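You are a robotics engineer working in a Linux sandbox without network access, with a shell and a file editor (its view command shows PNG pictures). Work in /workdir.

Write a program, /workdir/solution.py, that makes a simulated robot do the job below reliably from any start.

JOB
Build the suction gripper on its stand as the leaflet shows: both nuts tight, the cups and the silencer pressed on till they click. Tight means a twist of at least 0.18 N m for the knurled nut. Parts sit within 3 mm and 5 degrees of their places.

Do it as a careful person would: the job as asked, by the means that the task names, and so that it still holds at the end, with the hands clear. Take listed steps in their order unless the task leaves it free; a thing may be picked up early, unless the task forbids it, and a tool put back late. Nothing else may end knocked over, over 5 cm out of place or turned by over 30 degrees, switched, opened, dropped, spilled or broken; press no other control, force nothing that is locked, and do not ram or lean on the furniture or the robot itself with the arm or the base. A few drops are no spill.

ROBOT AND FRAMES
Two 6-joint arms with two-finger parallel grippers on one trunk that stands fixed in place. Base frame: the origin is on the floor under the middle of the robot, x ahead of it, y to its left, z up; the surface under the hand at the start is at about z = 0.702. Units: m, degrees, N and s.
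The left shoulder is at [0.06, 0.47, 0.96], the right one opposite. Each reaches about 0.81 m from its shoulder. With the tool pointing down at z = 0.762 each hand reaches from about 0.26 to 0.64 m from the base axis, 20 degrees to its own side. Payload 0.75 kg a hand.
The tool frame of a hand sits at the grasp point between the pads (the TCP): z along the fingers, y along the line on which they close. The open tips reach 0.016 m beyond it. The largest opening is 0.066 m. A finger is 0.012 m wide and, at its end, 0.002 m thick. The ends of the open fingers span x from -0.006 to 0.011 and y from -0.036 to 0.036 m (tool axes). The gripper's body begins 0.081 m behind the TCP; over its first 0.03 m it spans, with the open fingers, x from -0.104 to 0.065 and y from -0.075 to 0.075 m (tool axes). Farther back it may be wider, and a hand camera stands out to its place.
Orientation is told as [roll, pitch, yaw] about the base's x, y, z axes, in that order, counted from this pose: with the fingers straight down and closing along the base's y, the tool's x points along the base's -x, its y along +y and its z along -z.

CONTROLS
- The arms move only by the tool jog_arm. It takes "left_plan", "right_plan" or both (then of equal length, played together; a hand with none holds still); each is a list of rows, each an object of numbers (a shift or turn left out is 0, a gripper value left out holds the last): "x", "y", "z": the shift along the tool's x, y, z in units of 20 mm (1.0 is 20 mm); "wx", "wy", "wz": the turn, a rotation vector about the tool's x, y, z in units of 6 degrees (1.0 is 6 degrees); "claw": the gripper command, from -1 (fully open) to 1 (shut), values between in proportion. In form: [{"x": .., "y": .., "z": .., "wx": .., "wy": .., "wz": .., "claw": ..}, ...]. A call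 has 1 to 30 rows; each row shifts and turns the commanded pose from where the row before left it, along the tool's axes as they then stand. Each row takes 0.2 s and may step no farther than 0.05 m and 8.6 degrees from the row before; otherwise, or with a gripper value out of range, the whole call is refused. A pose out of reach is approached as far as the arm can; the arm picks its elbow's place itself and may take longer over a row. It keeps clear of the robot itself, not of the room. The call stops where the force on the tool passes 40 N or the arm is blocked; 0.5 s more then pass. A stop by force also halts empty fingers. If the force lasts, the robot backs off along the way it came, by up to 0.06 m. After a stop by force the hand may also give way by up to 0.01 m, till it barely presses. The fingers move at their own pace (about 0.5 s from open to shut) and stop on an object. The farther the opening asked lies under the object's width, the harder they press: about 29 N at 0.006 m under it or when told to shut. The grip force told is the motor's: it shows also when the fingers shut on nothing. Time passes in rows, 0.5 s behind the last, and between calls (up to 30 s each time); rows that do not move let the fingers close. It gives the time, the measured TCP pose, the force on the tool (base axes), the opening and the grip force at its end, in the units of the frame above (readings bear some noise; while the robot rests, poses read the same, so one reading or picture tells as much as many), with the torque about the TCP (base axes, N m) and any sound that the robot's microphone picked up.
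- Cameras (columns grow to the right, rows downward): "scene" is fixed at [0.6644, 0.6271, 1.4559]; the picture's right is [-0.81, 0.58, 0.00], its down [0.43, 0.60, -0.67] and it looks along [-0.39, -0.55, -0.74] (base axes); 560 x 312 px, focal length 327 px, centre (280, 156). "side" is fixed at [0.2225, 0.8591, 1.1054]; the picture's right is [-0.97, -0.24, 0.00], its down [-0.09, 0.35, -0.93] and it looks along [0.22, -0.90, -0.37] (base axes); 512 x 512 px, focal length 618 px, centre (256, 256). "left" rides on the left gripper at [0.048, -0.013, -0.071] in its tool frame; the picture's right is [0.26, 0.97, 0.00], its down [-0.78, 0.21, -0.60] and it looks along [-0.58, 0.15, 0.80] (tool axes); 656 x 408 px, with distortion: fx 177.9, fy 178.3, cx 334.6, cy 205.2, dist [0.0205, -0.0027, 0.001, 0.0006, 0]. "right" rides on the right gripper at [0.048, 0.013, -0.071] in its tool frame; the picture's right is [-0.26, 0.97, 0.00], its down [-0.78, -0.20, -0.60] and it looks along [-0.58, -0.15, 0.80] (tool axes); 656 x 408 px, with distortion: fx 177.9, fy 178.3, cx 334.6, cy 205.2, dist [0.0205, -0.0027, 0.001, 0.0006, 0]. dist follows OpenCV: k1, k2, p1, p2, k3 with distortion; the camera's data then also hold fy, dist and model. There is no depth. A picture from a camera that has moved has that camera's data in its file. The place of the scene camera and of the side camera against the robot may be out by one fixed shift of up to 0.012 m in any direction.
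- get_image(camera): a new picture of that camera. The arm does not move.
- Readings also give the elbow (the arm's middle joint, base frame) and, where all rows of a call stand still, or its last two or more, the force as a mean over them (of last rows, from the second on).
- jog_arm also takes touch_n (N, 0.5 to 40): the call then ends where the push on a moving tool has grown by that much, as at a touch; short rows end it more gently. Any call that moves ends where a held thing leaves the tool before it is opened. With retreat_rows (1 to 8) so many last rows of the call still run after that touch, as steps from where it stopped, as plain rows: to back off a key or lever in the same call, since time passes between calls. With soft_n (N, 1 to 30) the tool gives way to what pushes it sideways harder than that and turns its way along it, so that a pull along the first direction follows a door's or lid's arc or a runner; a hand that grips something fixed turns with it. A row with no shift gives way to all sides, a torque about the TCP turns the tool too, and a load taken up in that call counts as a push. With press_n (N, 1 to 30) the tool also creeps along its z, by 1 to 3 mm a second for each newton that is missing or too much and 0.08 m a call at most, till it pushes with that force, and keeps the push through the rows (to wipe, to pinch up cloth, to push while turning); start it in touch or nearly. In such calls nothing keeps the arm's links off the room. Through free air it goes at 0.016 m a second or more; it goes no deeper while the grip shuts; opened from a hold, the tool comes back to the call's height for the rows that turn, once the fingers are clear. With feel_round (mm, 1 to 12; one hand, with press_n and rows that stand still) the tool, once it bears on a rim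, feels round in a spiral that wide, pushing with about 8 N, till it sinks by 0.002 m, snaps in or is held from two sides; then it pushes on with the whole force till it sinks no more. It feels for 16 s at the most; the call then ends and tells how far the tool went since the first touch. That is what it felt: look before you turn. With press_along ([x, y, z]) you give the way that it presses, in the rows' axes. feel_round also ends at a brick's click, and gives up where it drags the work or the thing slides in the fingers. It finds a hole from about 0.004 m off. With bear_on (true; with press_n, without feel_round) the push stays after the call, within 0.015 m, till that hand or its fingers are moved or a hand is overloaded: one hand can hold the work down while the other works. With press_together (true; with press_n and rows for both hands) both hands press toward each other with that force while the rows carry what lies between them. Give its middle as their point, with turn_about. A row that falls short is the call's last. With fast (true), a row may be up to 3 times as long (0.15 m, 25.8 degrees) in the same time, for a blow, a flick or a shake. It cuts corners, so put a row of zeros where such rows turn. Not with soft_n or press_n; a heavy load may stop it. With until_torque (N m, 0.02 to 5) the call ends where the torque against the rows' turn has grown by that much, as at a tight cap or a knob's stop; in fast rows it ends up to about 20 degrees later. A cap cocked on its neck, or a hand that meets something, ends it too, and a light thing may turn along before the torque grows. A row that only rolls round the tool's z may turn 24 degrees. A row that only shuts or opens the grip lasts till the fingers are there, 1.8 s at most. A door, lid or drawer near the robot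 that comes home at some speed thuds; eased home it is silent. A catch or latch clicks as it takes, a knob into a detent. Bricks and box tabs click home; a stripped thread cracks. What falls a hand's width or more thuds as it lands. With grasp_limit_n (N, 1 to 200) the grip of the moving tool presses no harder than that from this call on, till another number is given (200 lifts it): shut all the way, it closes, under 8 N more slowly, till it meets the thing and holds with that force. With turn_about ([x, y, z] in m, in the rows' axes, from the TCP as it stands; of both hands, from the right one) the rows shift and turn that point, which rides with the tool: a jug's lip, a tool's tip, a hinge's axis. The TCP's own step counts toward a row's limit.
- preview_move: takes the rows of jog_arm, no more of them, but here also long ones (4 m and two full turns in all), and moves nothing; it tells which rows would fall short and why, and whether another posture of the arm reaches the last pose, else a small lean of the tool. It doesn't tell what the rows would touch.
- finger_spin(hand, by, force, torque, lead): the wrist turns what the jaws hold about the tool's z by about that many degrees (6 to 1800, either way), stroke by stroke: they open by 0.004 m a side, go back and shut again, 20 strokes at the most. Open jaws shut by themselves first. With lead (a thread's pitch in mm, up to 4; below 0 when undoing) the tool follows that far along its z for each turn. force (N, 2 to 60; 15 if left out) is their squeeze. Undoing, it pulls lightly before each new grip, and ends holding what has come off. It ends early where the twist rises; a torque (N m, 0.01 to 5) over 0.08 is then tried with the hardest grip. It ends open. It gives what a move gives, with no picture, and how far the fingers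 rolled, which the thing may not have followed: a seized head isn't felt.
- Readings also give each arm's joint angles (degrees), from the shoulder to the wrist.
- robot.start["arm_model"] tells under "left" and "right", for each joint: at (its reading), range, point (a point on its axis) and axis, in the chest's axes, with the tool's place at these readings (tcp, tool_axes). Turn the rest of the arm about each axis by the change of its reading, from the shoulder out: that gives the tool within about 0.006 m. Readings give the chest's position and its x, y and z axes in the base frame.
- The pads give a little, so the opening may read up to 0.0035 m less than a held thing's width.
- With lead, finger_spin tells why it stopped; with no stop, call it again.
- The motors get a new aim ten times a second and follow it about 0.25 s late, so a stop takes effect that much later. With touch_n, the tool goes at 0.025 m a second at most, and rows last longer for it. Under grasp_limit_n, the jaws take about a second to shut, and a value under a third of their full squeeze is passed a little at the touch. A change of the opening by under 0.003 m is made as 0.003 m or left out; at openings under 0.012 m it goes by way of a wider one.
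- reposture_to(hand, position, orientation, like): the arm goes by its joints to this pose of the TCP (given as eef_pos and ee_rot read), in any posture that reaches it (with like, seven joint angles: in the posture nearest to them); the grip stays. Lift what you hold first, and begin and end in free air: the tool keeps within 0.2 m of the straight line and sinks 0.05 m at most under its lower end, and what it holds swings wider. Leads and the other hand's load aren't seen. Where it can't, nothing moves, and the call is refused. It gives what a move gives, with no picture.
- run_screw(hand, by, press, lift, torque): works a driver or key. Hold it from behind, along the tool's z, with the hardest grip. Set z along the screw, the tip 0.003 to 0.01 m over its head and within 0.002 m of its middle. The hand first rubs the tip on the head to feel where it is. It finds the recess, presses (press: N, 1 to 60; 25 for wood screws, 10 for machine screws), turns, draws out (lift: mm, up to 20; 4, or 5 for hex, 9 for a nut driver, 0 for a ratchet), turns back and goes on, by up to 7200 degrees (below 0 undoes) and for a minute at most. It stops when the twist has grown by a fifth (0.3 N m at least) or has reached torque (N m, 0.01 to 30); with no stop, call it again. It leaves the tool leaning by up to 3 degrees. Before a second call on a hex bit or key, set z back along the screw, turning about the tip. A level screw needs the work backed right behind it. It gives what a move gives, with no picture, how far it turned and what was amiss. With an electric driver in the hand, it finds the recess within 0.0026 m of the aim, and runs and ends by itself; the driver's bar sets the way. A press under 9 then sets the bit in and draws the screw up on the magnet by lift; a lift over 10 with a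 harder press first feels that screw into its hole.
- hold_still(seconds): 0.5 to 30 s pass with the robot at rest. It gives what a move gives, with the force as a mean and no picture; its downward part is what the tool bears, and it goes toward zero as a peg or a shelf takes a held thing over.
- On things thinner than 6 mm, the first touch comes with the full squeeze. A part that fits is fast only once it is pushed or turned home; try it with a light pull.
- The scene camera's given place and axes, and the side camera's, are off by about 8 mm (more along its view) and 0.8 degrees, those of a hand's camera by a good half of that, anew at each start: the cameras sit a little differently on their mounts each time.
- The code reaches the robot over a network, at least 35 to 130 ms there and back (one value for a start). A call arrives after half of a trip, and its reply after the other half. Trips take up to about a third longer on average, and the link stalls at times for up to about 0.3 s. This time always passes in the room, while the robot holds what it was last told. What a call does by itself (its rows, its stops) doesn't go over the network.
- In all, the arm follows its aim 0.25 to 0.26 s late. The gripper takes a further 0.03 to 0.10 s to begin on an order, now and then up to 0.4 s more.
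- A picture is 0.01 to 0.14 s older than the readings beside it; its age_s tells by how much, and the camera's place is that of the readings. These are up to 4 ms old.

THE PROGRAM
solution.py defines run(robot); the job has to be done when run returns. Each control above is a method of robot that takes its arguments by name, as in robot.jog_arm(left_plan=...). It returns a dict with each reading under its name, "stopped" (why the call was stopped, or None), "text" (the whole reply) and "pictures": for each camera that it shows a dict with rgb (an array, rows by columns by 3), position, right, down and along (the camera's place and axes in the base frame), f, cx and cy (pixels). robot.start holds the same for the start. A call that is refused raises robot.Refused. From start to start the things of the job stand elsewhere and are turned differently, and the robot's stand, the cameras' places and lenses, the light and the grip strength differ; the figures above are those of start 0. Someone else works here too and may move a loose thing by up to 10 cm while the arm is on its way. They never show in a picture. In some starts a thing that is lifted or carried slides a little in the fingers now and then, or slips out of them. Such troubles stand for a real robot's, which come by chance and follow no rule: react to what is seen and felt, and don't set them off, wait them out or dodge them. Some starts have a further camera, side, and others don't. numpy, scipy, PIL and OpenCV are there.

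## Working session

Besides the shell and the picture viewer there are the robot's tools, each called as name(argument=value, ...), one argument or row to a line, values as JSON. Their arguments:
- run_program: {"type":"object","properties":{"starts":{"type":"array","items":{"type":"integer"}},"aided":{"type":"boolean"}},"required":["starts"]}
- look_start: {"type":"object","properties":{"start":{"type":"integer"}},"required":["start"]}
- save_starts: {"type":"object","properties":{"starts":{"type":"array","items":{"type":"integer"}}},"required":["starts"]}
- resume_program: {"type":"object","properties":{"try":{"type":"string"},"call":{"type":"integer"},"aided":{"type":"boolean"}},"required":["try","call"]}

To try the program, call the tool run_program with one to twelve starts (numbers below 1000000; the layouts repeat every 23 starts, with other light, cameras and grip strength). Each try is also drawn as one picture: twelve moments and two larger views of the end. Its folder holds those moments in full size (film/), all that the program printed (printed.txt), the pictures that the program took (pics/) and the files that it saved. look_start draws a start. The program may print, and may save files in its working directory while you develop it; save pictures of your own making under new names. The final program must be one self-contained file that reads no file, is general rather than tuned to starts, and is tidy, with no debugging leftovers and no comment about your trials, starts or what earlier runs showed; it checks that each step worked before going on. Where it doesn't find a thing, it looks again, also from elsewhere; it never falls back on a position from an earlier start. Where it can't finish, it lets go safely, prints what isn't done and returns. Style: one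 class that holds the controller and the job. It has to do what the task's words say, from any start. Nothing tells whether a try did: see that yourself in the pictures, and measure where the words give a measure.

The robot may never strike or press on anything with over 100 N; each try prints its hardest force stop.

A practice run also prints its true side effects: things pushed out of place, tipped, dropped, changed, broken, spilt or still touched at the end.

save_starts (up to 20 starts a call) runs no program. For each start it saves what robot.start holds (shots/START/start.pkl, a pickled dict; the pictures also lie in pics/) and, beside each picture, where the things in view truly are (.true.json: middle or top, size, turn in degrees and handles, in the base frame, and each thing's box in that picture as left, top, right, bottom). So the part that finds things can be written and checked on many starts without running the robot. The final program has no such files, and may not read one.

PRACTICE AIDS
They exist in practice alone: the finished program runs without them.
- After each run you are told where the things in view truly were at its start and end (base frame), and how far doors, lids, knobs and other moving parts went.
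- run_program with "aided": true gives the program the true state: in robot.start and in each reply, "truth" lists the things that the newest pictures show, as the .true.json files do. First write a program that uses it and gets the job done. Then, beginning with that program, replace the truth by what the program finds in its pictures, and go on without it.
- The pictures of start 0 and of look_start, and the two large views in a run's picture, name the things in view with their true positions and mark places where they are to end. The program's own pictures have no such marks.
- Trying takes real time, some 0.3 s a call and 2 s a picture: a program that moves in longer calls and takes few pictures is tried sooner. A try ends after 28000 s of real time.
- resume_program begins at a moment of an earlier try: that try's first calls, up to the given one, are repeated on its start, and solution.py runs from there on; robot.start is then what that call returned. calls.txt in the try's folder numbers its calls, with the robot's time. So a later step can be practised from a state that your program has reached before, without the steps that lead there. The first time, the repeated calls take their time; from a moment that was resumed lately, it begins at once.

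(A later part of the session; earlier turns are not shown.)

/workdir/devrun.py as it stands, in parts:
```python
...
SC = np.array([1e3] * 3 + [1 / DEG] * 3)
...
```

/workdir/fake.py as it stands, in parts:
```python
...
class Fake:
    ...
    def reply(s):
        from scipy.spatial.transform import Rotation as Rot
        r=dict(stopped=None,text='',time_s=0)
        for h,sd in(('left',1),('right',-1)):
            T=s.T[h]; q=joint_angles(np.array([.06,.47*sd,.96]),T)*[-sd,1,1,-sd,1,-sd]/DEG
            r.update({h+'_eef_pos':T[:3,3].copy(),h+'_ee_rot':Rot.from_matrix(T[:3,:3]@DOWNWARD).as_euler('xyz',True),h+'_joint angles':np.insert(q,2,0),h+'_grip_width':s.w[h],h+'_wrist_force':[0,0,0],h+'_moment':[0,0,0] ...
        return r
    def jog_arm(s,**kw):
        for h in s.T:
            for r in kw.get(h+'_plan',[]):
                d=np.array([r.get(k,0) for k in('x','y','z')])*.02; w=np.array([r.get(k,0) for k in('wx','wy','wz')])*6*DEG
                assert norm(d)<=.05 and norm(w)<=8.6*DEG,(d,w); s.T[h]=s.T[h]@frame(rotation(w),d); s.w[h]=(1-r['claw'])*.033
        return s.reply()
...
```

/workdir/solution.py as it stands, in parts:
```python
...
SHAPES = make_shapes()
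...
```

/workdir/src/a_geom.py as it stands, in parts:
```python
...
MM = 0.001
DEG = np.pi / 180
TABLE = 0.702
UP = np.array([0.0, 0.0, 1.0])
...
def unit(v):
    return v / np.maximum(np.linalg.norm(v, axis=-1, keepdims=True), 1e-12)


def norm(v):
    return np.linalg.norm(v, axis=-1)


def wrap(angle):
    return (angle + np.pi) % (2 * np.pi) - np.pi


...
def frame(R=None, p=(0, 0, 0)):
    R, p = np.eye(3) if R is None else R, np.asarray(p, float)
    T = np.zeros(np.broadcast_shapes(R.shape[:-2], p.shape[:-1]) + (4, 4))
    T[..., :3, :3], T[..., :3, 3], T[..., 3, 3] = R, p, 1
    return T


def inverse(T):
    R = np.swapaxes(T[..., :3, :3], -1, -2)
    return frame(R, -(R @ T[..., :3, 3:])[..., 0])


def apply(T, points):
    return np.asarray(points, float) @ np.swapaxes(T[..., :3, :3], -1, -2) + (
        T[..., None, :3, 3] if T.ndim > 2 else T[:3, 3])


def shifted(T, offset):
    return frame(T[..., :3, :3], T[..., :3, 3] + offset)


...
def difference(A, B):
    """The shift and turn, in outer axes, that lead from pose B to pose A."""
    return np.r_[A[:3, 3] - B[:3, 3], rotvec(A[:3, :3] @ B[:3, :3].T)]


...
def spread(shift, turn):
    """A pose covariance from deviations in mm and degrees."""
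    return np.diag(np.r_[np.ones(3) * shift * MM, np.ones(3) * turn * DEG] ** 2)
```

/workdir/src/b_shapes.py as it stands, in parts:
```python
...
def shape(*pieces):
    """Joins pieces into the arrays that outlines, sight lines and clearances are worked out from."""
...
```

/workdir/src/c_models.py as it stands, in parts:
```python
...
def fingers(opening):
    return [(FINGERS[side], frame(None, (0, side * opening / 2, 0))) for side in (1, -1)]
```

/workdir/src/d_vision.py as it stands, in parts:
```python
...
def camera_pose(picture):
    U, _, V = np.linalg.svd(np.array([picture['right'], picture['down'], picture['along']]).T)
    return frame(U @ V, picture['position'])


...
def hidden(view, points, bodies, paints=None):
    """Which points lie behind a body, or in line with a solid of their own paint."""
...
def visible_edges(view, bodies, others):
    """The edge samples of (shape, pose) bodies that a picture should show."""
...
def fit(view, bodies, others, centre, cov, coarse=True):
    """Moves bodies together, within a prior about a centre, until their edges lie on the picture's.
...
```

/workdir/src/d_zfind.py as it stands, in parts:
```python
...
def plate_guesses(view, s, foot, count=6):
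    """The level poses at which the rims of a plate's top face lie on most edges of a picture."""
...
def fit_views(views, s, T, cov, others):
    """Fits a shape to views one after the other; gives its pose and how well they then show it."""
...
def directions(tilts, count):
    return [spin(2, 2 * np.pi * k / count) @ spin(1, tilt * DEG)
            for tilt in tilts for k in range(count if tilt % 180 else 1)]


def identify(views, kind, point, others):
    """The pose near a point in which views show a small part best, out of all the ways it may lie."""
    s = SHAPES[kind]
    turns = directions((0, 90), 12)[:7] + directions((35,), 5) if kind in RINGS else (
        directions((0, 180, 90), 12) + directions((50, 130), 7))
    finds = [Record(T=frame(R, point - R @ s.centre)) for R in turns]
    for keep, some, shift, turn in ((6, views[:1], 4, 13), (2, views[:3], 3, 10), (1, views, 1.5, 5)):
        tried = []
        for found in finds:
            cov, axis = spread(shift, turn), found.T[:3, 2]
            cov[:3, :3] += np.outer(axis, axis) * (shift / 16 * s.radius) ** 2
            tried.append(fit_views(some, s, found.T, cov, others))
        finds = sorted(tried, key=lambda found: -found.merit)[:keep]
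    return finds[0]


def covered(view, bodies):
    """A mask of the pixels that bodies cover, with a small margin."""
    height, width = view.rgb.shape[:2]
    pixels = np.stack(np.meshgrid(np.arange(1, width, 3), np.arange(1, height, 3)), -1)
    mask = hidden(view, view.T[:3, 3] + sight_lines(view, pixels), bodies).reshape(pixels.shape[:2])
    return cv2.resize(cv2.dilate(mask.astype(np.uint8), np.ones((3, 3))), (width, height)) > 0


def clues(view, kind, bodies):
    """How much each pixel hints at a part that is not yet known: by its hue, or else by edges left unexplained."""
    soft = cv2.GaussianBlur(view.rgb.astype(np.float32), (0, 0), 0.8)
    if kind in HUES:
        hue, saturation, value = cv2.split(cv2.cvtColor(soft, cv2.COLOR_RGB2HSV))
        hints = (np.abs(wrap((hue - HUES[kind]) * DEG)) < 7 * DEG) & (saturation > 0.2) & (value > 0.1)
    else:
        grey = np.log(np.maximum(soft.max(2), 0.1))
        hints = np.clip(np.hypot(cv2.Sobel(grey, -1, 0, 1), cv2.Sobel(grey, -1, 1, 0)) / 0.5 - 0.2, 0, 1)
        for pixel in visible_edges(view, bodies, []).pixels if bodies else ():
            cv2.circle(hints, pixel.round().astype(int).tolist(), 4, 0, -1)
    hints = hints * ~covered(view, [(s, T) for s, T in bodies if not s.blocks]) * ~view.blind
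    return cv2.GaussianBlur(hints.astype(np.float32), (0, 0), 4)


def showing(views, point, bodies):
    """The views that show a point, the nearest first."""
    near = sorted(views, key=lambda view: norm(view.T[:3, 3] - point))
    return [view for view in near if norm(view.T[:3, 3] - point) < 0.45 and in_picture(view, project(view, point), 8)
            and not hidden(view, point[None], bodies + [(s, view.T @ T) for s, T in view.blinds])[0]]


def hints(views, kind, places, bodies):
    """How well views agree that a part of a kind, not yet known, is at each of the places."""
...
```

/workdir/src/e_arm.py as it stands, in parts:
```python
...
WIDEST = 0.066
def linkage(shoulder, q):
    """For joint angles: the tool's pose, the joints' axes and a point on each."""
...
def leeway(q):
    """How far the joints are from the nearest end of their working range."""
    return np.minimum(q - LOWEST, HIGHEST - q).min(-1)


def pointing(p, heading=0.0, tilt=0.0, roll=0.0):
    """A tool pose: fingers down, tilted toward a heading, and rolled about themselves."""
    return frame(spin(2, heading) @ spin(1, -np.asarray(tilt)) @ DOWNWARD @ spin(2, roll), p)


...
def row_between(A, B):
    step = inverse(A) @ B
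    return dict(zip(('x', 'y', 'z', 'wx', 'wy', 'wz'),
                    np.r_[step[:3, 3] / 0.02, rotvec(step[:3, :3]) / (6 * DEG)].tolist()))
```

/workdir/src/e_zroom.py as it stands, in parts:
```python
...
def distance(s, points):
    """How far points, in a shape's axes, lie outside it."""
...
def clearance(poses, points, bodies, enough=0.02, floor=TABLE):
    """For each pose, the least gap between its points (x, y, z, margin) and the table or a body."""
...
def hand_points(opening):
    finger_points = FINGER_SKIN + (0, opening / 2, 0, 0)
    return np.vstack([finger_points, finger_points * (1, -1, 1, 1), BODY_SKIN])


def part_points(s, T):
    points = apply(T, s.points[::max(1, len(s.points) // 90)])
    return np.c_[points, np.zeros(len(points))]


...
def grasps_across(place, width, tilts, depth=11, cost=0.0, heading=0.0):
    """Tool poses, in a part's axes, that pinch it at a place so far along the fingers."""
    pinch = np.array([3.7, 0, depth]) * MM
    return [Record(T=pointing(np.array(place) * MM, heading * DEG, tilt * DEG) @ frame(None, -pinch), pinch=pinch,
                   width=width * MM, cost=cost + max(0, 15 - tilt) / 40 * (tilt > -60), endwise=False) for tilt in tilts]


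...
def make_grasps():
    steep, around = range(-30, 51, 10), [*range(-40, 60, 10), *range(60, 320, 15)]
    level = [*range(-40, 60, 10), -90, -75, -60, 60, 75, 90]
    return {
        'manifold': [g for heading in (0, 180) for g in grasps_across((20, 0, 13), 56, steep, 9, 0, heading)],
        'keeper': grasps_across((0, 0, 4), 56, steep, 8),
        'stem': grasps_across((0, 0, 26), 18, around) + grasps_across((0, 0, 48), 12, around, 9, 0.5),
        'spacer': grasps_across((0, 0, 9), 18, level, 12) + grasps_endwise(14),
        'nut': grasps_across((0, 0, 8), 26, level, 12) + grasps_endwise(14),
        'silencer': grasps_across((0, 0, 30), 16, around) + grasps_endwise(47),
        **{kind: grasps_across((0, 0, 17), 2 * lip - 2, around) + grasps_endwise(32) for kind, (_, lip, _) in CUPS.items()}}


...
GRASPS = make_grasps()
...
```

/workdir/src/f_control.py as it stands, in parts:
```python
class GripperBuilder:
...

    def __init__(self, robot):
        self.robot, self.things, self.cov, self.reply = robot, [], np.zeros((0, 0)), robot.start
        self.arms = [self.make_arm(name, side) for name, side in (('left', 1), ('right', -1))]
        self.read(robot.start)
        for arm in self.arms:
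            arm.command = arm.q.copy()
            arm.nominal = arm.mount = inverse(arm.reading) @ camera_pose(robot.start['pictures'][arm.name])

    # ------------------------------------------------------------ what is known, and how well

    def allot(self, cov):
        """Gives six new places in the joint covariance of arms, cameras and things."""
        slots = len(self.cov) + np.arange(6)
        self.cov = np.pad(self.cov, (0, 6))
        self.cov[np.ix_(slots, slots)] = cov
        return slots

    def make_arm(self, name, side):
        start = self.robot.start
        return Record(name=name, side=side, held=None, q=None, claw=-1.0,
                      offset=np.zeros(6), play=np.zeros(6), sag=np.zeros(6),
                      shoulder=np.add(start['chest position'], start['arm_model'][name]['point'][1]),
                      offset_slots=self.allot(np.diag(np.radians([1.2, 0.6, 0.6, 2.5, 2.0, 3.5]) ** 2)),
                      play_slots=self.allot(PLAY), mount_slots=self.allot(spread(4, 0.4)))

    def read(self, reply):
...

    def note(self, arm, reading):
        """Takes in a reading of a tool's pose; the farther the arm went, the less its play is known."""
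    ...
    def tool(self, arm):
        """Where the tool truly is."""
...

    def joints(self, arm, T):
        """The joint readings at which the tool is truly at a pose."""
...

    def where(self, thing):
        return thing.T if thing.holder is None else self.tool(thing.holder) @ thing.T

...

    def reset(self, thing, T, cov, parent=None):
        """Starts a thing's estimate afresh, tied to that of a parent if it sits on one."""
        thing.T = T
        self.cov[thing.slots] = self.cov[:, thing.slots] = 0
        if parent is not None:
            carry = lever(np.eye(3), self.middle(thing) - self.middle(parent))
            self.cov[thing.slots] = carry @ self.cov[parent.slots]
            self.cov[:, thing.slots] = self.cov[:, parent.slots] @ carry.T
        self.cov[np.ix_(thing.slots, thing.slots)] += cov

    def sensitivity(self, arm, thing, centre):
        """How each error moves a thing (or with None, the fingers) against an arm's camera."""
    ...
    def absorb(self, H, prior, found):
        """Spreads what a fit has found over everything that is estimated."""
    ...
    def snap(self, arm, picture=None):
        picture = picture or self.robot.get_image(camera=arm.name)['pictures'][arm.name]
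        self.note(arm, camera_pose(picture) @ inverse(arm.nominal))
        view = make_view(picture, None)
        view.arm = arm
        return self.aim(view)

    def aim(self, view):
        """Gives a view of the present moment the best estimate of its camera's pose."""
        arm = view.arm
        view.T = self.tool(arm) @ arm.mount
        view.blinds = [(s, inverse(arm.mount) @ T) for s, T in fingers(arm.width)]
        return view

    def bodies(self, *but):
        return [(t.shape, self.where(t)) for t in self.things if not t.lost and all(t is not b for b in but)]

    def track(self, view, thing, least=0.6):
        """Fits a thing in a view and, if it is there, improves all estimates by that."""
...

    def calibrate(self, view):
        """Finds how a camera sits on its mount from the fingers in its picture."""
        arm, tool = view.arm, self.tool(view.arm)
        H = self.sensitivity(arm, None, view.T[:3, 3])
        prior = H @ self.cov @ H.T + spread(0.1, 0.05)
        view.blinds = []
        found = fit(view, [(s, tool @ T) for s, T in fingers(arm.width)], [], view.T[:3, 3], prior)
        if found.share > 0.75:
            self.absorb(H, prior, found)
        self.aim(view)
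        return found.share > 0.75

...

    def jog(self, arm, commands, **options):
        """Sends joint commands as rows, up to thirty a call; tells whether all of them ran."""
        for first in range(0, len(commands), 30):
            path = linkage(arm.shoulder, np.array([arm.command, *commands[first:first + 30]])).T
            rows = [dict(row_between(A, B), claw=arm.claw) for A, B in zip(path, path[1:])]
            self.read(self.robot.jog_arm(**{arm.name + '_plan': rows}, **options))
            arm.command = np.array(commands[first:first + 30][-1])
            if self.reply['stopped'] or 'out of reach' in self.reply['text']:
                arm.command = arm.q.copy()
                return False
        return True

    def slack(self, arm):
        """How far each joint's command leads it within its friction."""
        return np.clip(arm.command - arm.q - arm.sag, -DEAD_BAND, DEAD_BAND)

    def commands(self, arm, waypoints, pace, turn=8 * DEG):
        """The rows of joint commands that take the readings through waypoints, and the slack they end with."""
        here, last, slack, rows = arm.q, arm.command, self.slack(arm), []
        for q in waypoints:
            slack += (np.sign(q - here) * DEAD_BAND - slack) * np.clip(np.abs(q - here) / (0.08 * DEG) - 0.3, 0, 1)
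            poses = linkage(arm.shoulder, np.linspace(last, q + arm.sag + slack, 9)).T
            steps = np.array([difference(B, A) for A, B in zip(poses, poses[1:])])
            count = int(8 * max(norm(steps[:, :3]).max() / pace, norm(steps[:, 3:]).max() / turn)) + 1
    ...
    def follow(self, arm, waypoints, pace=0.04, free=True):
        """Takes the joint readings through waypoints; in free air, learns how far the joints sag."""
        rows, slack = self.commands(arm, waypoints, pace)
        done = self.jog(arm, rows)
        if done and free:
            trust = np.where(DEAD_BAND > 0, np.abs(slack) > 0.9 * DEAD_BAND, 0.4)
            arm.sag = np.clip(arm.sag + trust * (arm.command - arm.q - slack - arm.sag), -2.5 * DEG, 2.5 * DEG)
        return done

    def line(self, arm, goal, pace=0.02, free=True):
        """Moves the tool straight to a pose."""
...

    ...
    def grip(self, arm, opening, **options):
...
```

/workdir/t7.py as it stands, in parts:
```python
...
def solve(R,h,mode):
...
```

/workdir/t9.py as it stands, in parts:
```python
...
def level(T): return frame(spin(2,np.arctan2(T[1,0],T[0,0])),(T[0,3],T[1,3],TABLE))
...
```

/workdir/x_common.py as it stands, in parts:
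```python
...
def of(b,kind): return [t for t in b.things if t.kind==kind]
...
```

```bash
cd /workdir; python3 - <<'E'
s=open('src/d_zfind.py').read()
a=s.index("def identify"); b=s.index("def covered")
s=s[:a]+'''def identify(views, kind, point, others):
    """The pose near a point in which views show a small part best, out of all the ways it may lie."""
    s = SHAPES[kind]
    turns = directions((0, 90), 12)[:7] + directions((35,), 5) if kind in RINGS else (
        directions((0, 180, 90), 12) + directions((50, 130), 7))
    finds = [Record(T=frame(R, point - R @ (s.centre + UP * along))) for R in turns
             for along in {'stem': (-0.014, 0.01), 'silencer': (0.007,)}.get(kind, (0,))]
    for keep, some, shift, turn in ((7, views[:1], 4, 13), (2, views[:3], 3, 10), (1, views, 1.5, 5)):
        tried = []
        for found in finds:
            cov, axis = spread(shift, turn), found.T[:3, 2]
            cov[:3, :3] += np.outer(axis, axis) * (shift / 20 * s.radius) ** 2
            tried.append(fit_views(some, s, found.T, cov, others))
            sunk = TABLE - apply(tried[-1].T, s.points)[:, 2].min()
            tried[-1].merit -= 5 * len(some) * max(sunk / MM - shift - 2, 0)
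        finds = sorted(tried, key=lambda found: -found.merit)[:keep]
    return finds[0]


'''+s[b:]
a=s.index("def clues"); b=s.index("def showing")
s=s[:a]+'''def clues(view, kind, bodies):
    """How much each pixel hints at a part not yet known: by its hue, or else by curved edges left unexplained."""
    soft = cv2.GaussianBlur(view.rgb.astype(np.float32), (0, 0), 0.8)
    bare = (~covered(view, [(s, T) for s, T in bodies if not s.blocks]) & ~view.blind).astype(np.float32)
    if kind in HUES:
        hue, saturation, value = cv2.split(cv2.cvtColor(soft, cv2.COLOR_RGB2HSV))
        match = (np.abs(wrap((hue - HUES[kind]) * DEG)) < 7 * DEG) & (saturation > 0.2) & (value > 0.1)
        return cv2.GaussianBlur(bare * match, (0, 0), 4)
    for pixel in visible_edges(view, bodies, []).pixels:
        cv2.circle(bare, pixel.round().astype(int).tolist(), 3, 0, -1)
    grey = np.log(np.maximum(soft.max(2), 0.1))
    gx, gy = cv2.Sobel(grey, -1, 1, 0), cv2.Sobel(grey, -1, 0, 1)
    bare *= np.clip(np.hypot(gx, gy) / 0.5 - 0.2, 0, 1) / (gx * gx + gy * gy + 1e-6)
    xx, xy, yy = (cv2.GaussianBlur(bare * term, (0, 0), 6) for term in (gx * gx, gx * gy, gy * gy))
    return xx + yy - np.hypot(xx - yy, 2 * xy)


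'''+s[b:]
open('src/d_zfind.py','w').write(s)

s=open('src/e_zroom.py').read()
s=s.replace("grasps_across((0, 0, 48), 12, around, 9, 0.5)","grasps_across((0, 0, 48), 12, level, 9, 0.5)").replace("2 * lip - 2, around","2 * lip, around")
open('src/e_zroom.py','w').write(s)

s=open('src/f_control.py').read()
a=s.index("    def __init__"); b=s.index("    # ------------------------------------------------------------ what is known")
s=s[:a]+'''    def __init__(self, robot):
        self.robot, self.cov, self.rng, self.floor = robot, np.zeros((0, 0)), np.random.default_rng(0), TABLE + 0.08
        self.arms = [self.make_arm(name, side) for name, side in (('left', 1), ('right', -1))]
        self.seats = [Record(kind=kind, offset=frame(None, np.array(place) * MM), entry=entry * MM, thing=None)
                      for kind, place, entry in STEPS]
        self.things = [Record(kind=kind, shape=SHAPES[kind], T=np.eye(4), holder=None, seat=None, lost=True,
                              sure=False, failures=0, slots=self.allot(spread(5, 5)))
                       for kind in (*FIXTURES, *(seat.kind for seat in self.seats))]
        self.stand, self.leaflet, self.manifold = (self.of(kind)[0] for kind in ('stand', 'leaflet', 'manifold'))
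        self.read(robot.start)
        for arm in self.arms:
            arm.command = arm.q.copy()
            arm.nominal = arm.mount = inverse(arm.reading) @ camera_pose(robot.start['pictures'][arm.name])

'''+s[b:]
s=s.replace("held=None, q=None, claw=-1.0,","held=None, q=None, claw=-1.0, parked=False,")
a=s.index("    def where"); b=s.index("    def reset")
s=s[:a]+'''    def of(self, *kinds):
        """The things of some kinds that are not yet built in."""
        return [thing for thing in self.things if thing.kind in kinds and thing.seat is None]

    def seat_pose(self, seat):
        if seat.kind != 'manifold' and self.manifold.seat:
            return self.manifold.T @ seat.offset
        return self.stand.T @ self.seats[0].offset @ (np.eye(4) if seat.kind == 'manifold' else seat.offset)

    def where(self, thing):
        if thing.seat and thing is not self.manifold:
            return self.seat_pose(thing.seat)
        return thing.T if thing.holder is None else self.tool(thing.holder) @ thing.T

    def middle(self, thing):
        return apply(self.where(thing), thing.shape.centre)

    def bodies(self, *but):
        return [(t.shape, self.where(t)) for t in self.things if not t.lost and all(t is not b for b in but)]

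    def obstacles(self, *but):
        return self.bodies(*but) + [(SHAPES['robot'], np.eye(4))]

    def doubt(self, thing, cov):
        self.cov[np.ix_(thing.slots, thing.slots)] += cov

'''+s[b:]
s=s.replace("""        thing.T = T
        self.cov[thing.slots] = self.cov[:, thing.slots] = 0""","""        thing.T, thing.lost = T, False
        self.cov[thing.slots] = self.cov[:, thing.slots] = 0""")
s=s.replace("""        self.cov[np.ix_(thing.slots, thing.slots)] += cov

    def sensitivity""","""        self.doubt(thing, cov)

    def sensitivity""")
s=s.replace("""        view.arm = arm
""","""        view.arm, view.reading, view.width = arm, arm.reading, arm.width
""")
s=s.replace("""        \"\"\"Gives a view of the present moment the best estimate of its camera's pose.\"\"\"""","""        \"\"\"Gives a view the best estimate of its camera's pose, for the reading noted last.\"\"\"""")
s=s.replace("for s, T in fingers(arm.width)]\n        return view","for s, T in fingers(view.width)]\n        return view")
a=s.index("    def bodies(self, *but):",s.index("def aim")); b=s.index("    def calibrate")
s=s[:a]+'''    def track(self, view, thing):
        """Fits a thing (the manifold with all that is on it) in a view; if it is there, that improves all estimates."""
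        group = [t for t in self.things if t is thing or (thing is self.manifold and t.seat)]
        centre = self.middle(thing)
        H = self.sensitivity(view.arm, thing, centre)
        prior = H @ self.cov @ H.T + spread(0.15, 0.1)
        found = fit(view, [(t.shape, self.where(t)) for t in group], self.bodies(*group), centre, prior)
        good = (found.count >= 20 and found.share >= 0.62 and found.merit > 0.25 * found.count
                and found.step @ np.linalg.solve(prior, found.step) < 40)
        if found.edges or thing.holder: print('      %s%s %.2f/%d q%.2f' % (thing.kind, '' if good else ' BAD', found.share, found.count, found.merit / max(found.count, 1)), np.round(found.step * SC, 1))  #DEV
        if good:
            self.absorb(H, prior, found)
            self.aim(view)
        return good

'''+s[b:]
a=s.index("    def jog"); b=s.index("    def slack")
s=s[:a]+'''    def jog(self, arm, commands, **options):
        """Sends joint commands as rows, up to thirty a call; tells whether all of them ran."""
        for first in range(0, len(commands), 30):
            path = linkage(arm.shoulder, np.array([arm.command, *commands[first:first + 30]])).T
            rows = [dict(row_between(A, B), claw=arm.claw) for A, B in zip(path, path[1:])]
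            self.read(self.robot.jog_arm(**{arm.name + '_plan': rows}, **options))
            halted = self.reply['stopped'] or 'out of reach' in self.reply['text']
            arm.command = arm.q.copy() if halted else np.array(commands[first:first + 30][-1])
            if arm.held and (arm.width < 5 * MM or 'left the tool' in (self.reply['stopped'] or '')):
                self.drop(arm).lost = True
                raise RuntimeError('a part slipped out of the fingers')
            if halted:
                return False
        return True

    def drop(self, arm):
        """Notes that a hand no longer holds its part, and gives that part."""
        thing, T = arm.held, self.where(arm.held)
        arm.held, thing.holder, thing.sure = None, None, False
        self.reset(thing, T, spread(2.5, 3))
        return thing

'''+s[b:]
s=s.replace("""        if done and free:
            trust""","""        if free:
            if not done:
                raise RuntimeError('the arm was stopped on its way')
            trust""")
open('src/f_control.py','w').write(s)
E
cat > src/g_move.py <<'E'

    def load(self, arm):
        """The points of a hand and of what it holds."""
        held = [part_points(arm.held.shape, arm.held.T)] if arm.held else []
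        return np.vstack([hand_points(arm.width), *held])

    def park(self, arm):
        if not arm.parked:
            self.swing(arm, pointing((0.28, arm.side * 0.45, 0.98)))
            arm.parked = True

    def travel(self, arm, goal, pace=0.03):
        """Parks the other arm and takes this one's tool to a pose."""
        self.park(self.arms[arm is self.arms[0]])
        arm.parked = False
        self.swing(arm, goal, pace)

    def swing(self, arm, goal, pace=0.03):
        """Goes to a pose by the joints, lifting the arm at the shoulder as far as the way needs it."""
        ends = np.array([arm.q, self.joints(arm, goal)])
        bodies, points, best = self.obstacles(arm.held), self.load(arm), None
        for lifts in sorted(product((0, 3, 6, 10, 15, 22), repeat=2), key=sum):
            stops = np.array([ends[0], *(ends - np.outer(np.radians(lifts), np.eye(6)[1])), ends[1]])
            counts = np.abs(np.diff(stops, axis=0)) @ (1, 1, 0.7, 0.4, 0.4, 0.2) / (2 * DEG)
            path = np.vstack([np.linspace(a, b, int(n) + 2) for a, b, n in zip(stops, stops[1:], counts)])
            poses = linkage(arm.shoulder, path + arm.offset + arm.play).T
            gaps, places = clearance(poses, points, bodies, floor=self.floor), poses[:, :3, 3]
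            wanted = np.minimum.reduce([gaps[k] - MM + 0.2 * norm(places - places[k]) for k in (0, -1)])
            short = (np.minimum(wanted, 0.018) - gaps).max()
            if best is None or short < best[0] - MM / 2:
                best = short, stops
            if short <= 0:
                break
        if best[0] > 0: print('    SHORT path %.0f' % (best[0] * 1e3))  #DEV
        self.follow(arm, [q for q, before in zip(best[1][1:], best[1]) if np.abs(q - before).max() > 0], pace)

    def settle(self, arm, goal, within=1.2 * MM):
        """Moves the tool straight to a pose, and corrects by the readings what the soft joints leave."""
        for _ in range(4):
            self.line(arm, goal, 0.012)
            miss = difference(goal, self.tool(arm))
            if norm(miss[:3]) < within and norm(miss[3:]) < 2 * DEG:
                break

    def rise(self, arm, height, pace=0.012):
        return self.line(arm, shifted(self.tool(arm), UP * height), pace, free=False)
E
cat > src/h_find.py <<'E'

    # ------------------------------------------------------------ finding things

    def look(self, arm):
        """Takes a picture and tracks the held part and the large, well-known things in it."""
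        view = self.snap(arm)
        if arm.held:
            self.doubt(arm.held, spread(np.array([0.3, 0.05, 0.3]), np.array([0.2, 1, 0.2])))
            view.held = self.track(view, arm.held)
            if not view.held:
                self.doubt(arm.held, spread(np.array([5, 0.5, 5]), np.array([1.5, 10, 1.5])))
                view.held = self.track(view, arm.held)
        for thing in [self.manifold, *self.of('keeper'), *([] if self.manifold.seat else [self.stand])]:
            if not thing.lost and thing.holder is None and norm(self.middle(thing) - view.T[:3, 3]) < 0.35:
                self.track(view, thing)
        return view

    def glance(self, point, back, sides=(), arms=None):
        """Looks at a point from close by, with a free line of sight and away from the sides already seen."""
        tilts, headings, backs = (a.ravel() for a in np.meshgrid(
            np.radians([-15, 0, 15, 30, 45]), np.arange(24) * 15 * DEG, back + np.array([0, 0.04, 0.09, 0.16])))
        poses = pointing(point, headings, tilts) @ frame(None, np.c_[0 * backs - 0.012, 0 * backs, -backs])
        around = [(s, T) for s, T in self.bodies() if distance(s, apply(inverse(T), point[None]))[0] > 0]
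        best = None
        for arm in arms or self.arms:
            q = self.joints(arm, poses)
            able = np.flatnonzero(leeway(q) > 3 * DEG)
            able = able[clearance(poses[able], self.load(arm), self.obstacles(), floor=self.floor) > 0.008] if len(able) else able
            if len(able):
                eyes = apply(poses[able], arm.mount[None, :3, 3])[:, 0]
                costs = (np.abs(q[able] - arm.q) @ (1, 1, 1, 0.3, 0.3, 0.3) * 0.5 + 1.5 * arm.parked + 30 * backs[able]
                         + 2 * tilts[able] ** 2 + 6 * hidden(Record(T=frame(None, point)), eyes, around)
                         + sum(4 * np.exp(-(norm(unit(eyes - point) - side) / 0.5) ** 2) for side in sides))
                if best is None or costs.min() < best[0]:
                    best = costs.min(), arm, poses[able[costs.argmin()]]
        if best is None:
            return []
        self.travel(*best[1:])
        return [self.look(best[1])]

    def circle(self, point, count=3, back=0.06, arms=None):
        """Views of a point from several sides."""
        views = []
        for _ in range(count):
            views += self.glance(point, back, [unit(view.T[:3, 3] - point) for view in views], arms)
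        return views

    def best_plate(self, views, kinds, foot, others):
        """The kind and pose of the level plate that views show best."""
        best = Record(merit=0.0, quality=0.0)
        for view in views:
            s, guesses = SHAPES[kinds[0]], []
            for T in plate_guesses(view, s, foot, 4):
                if self.stand.lost or self.on_table(apply(T, s.points), 0.01).all():
                    guesses.append((fit(view, [(s, T)], others, apply(T, s.centre), flat(5, 2, 3)), T))
            for guess, T in sorted(guesses, key=lambda pair: -pair[0].merit)[:2 if self.stand.lost else 1]:
                T, centre = guess.motion @ T, apply(T, s.centre)
                some = sorted(views, key=lambda other: norm(other.T[:3, 3] - centre) * (other is not view))[:5]
                taken = clearance(T[None], part_points(s, np.eye(4)), others, floor=0)[0] < -8 * MM
                for kind in kinds if guess.merit > 20 and not taken else ():
                    found = fit_views(some, SHAPES[kind], shifted(T, UP * (foot - T[2, 3])), flat(4, 2, 2), others)
                    print('    plate', kind, 'q %.2f m %.0f' % (found.quality, found.merit), found.T[:3, 3] * 1e3)  #DEV
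                    if found.merit > best.merit:
                        best, best.kind = found, kind
            if best.quality > 0.55 and best.merit > 300:
                break
        return best if best.quality > 0.33 and best.merit > 80 else None

    def on_table(self, points, slack=0.0):
        """Which points lie over the table and not behind the leaflet."""
        across, behind = apply(inverse(self.leaflet.T), points)[:, :2].T
        return ((np.abs(points[:, 0] - self.stand.T[0, 3]) < 0.205 + slack) & (np.abs(points[:, 1]) < 0.62)
                & ((np.abs(across) > 0.21) | (behind < slack)))

    def take_bearings(self):
        """Calibrates the hand cameras on the fingers, finds the stand and the leaflet, and calibrates the arms."""
        views = [self.snap(arm, self.robot.start['pictures'][arm.name]) for arm in self.arms]
        for view in views:
            self.calibrate(view)
            self.grip(view.arm, 0.04)
            self.calibrate(self.snap(view.arm))
            self.grip(view.arm, WIDEST)
        for arm, x, y in product(self.arms[::-1], (0.44, 0.38, 0.48), (0.05, 0.13)):
            pose = pointing((x, arm.side * y, 0.93), 0, 15 * DEG)
            if self.stand.lost and leeway(self.joints(arm, pose)) > 2 * DEG:
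                self.travel(arm, pose)
                views.append(self.snap(arm))
                self.find_stand(views[-1])
        if self.stand.lost:
            raise RuntimeError('the stand was not found')
        self.reset(self.leaflet, self.stand.T @ frame(None, (0, 0.11, 0)), flat(8, 1, 2))
        for arm in self.arms[::-1]:
            views += self.circle(apply(self.stand.T, (-0.02 * arm.side, 0, 0.03)), 4, 0.1, [arm])
        self.review(views, [])
        trials = [fit_views(views, self.leaflet.shape, self.stand.T @ frame(None, (x, 0.12, 0)),
                            flat(np.array([8, 15]), 0.5, 1.5), []) for x in np.arange(-0.06, 0.08, 0.03)]
        self.leaflet.T = max(trials, key=lambda found: found.merit).T
        print('  stand', self.stand.T[:3, 3] * 1e3, 'leaflet', (inverse(self.stand.T) @ self.leaflet.T)[:3, 3] * 1e3, [int(t.merit) for t in trials], [a.offset / DEG for a in self.arms])  #DEV
        return views

    def find_stand(self, view):
        stand, finds = self.stand, []
        for stand.T in plate_guesses(view, stand.shape, TABLE):
            self.reset(stand, stand.T, flat(4, 0.3, 2))
            H = self.sensitivity(view.arm, stand, self.middle(stand))
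            found = fit(view, [(stand.shape, stand.T)], [], self.middle(stand), H @ self.cov @ H.T + spread(0.15, 0.1))
            finds.append((found, stand.T))
        print('  stand?', [(round(f.share, 2), f.count, int(f.merit)) for f, _ in finds])  #DEV
        found, T = max(finds, key=lambda pair: pair[0].merit)
        self.reset(stand, T, flat(12, 0.3, 4))
        stand.lost = not (found.merit > 90 and found.share > 0.72 and self.track(view, stand))

    def review(self, views, things):
        """Goes through earlier views again with the present calibration, and tracks things in them."""
        for view in views:
            self.note(view.arm, view.reading)
            self.aim(view)
            for thing in things:
                if norm(self.middle(thing) - view.T[:3, 3]) < 0.3:
                    self.track(view, thing)
        self.read(self.reply)

    def sweep(self):
        """Views of the whole table."""
        x, views = self.stand.T[0, 3], []
        for arm in sorted(self.arms, key=lambda arm: arm.parked):
            for k, y in enumerate(np.arange(0.03, 0.55, 0.115) * arm.side):
                spots = np.array([(x + ahead, y, TABLE) for ahead in (-0.13, -0.02, 0.09)[::(-1) ** k]])
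                for spot in spots[self.on_table(spots, -0.03)]:
                    views += self.glance(spot, 0.11, [unit(view.T[:3, 3] - spot) for view in views[-1:]], [arm])
        return views

    def take_stock(self, views):
        """Drops the loose things that views should show but don't, then looks in them for all that is missing."""
        for thing in self.of('rack', 'board', *GRASPS):
            others = self.bodies(thing)
            some = [] if thing.lost or thing.holder else showing(views, self.middle(thing), others, 0.25)[:3]
            if len(some) > 1 and fit_views(some, thing.shape, thing.T, spread(2, 3), others).quality < 0.2:
                print('  GONE', thing.kind, self.middle(thing) * 1e3)  #DEV
                thing.lost = True
        self.find_plates(views)
        for view in views:
            view.blind = covered(view, [(s, view.T @ T) for s, T in view.blinds])
        for kind in (*HUES, *RINGS):
            self.find_parts(views, kind)

    def find_plates(self, views):
        near = sorted(views, key=lambda view: view.T[2, 3])
        for kinds, foot in ((('manifold',), 0), (('keeper',), 0.014), (('keeper',), 0), *[(('rack', 'board'), 0)] * 2):
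            missing = {thing.kind: thing for thing in self.of(*kinds) if thing.lost}
            found = missing and self.best_plate(near, list(missing), TABLE + foot, self.bodies())
            if found:
                thing, thing.sure = missing[found.kind], True
                self.reset(thing, found.T, flat(4, 1.5, 1.5))
                if found.kind in PLATES:
                    self.review(views, [thing])
                if foot and self.of('feet')[0].lost:
                    self.reset(self.of('feet')[0], shifted(thing.T, -UP * foot), spread(2, 1))
                print('  found', thing.kind, self.middle(thing) * 1e3, np.arctan2(thing.T[1, 0], thing.T[0, 0]) / DEG)  #DEV

    def find_parts(self, views, kind):
        """Tries the places where views agree on a hint, and looks closer where the answer is doubtful."""
        missing = [thing for thing in self.of(kind) if thing.lost]
        if not missing:
            return
        grid = np.stack(np.meshgrid(np.arange(0.15, 0.8, 0.004), np.arange(-0.62, 0.62, 0.004), TABLE), -1).reshape(-1, 3)
        places = grid[self.on_table(grid)][:, None] + np.outer([8, 17, 27, 38, 50, 64, 80], UP) * MM
        free, scores = np.ones(places.shape[:2], bool), None
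        for s, T in self.bodies():
            near = norm(places - apply(T, s.centre)) < s.radius + 0.01
            free[near] &= distance(s, apply(inverse(T), places[near])) > 2 * MM
        for _ in range(len(missing) + (10 if kind in RINGS else 4)):
            bodies = self.bodies()
            scores = hints(views, kind, places, bodies) if scores is None else scores
            at = np.unravel_index((scores * free).argmax(), free.shape)
            if not missing or not (scores * free)[at] > 0.03:
                break
            free &= norm((places - places[at]) * (1, 1, 0.6)) > 0.015
            some = showing(views, places[at] + 4 * MM * UP, [body for body in bodies if body[0].blocks], 0.35)[:4]
            found = identify(some, kind, places[at], bodies) if some else Record(quality=0.0)
            close = len(showing(some, places[at] + 4 * MM * UP, [], 0.16)) > 1
            if some: print('    %s hint %.2f' % (kind, scores[at]), places[at] * 1e3, len(some), close, 'q %.2f m %.0f' % (found.quality, found.merit), apply(found.T, SHAPES[kind].centre) * 1e3, 'tilt %.0f' % (np.arccos(found.T[2, 2]) / DEG))  #DEV
            if not close and 0.2 < found.quality and (found.quality < 0.5 or len(some) < 3):
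                point, close = apply(found.T, SHAPES[kind].centre), True
                found = identify(self.circle(point) + some[:1], kind, point, self.bodies())
                print('      closer q %.2f m %.0f' % (found.quality, found.merit), apply(found.T, SHAPES[kind].centre) * 1e3, 'tilt %.0f' % (np.arccos(found.T[2, 2]) / DEG))  #DEV
            if found.quality > 0.36:
                thing, scores = missing.pop(0), None
                thing.sure = close or found.T[2, 2] > 0.99
                self.reset(thing, found.T, spread(2, 4))
                print('  found', kind, self.middle(thing) * 1e3, 'axis', found.T[:3, 2], 'q %.2f' % found.quality)  #DEV

    def seek(self, thing):
        """Finds a part anew: where it was last, then round about, then all over the table."""
        place = self.middle(thing)
        place[2] = min(place[2], TABLE + 0.03 + 0.03 * (norm(place[:2] - self.stand.T[:2, 3]) < 0.12))
        thing.lost = True
        ring = place + np.array([(x, y, 0) for x, y in ((-0.07, 0.07), (0.05, 0.07), (0.05, -0.07), (-0.07, -0.07))])
        views = []
        for stage in range(0 if self.on_table(place[None], 0.05)[0] else 2, 3):
            if thing.lost:
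                print('  seek', thing.kind, 'stage', stage, place * 1e3)  #DEV
                views += (self.circle(place) if stage == 0 else self.sweep() if stage == 2 else
                          [view for spot in ring for view in self.glance(spot, 0.09)])
                self.take_stock(views)
        if thing.lost:
            raise RuntimeError(f'a part ({thing.kind}) was not found')
E
python3 - <<'E'
s=open('/workdir/src/a_geom.py').read()
s+='''

def flat(across, height, yaw):
    """The same for a thing that lies level."""
    return spread(np.r_[np.ones(2) * across, height], np.array([0.1, 0.1, yaw]))
'''
open('/workdir/src/a_geom.py','w').write(s)
s=open('/workdir/src/d_zfind.py').read()
s=s.replace("def showing(views, point, bodies):","def showing(views, point, bodies, within):").replace("< 0.45 and in_picture","< within and in_picture")
open('/workdir/src/d_zfind.py','w').write(s)
E
```

```text
(no output)
```

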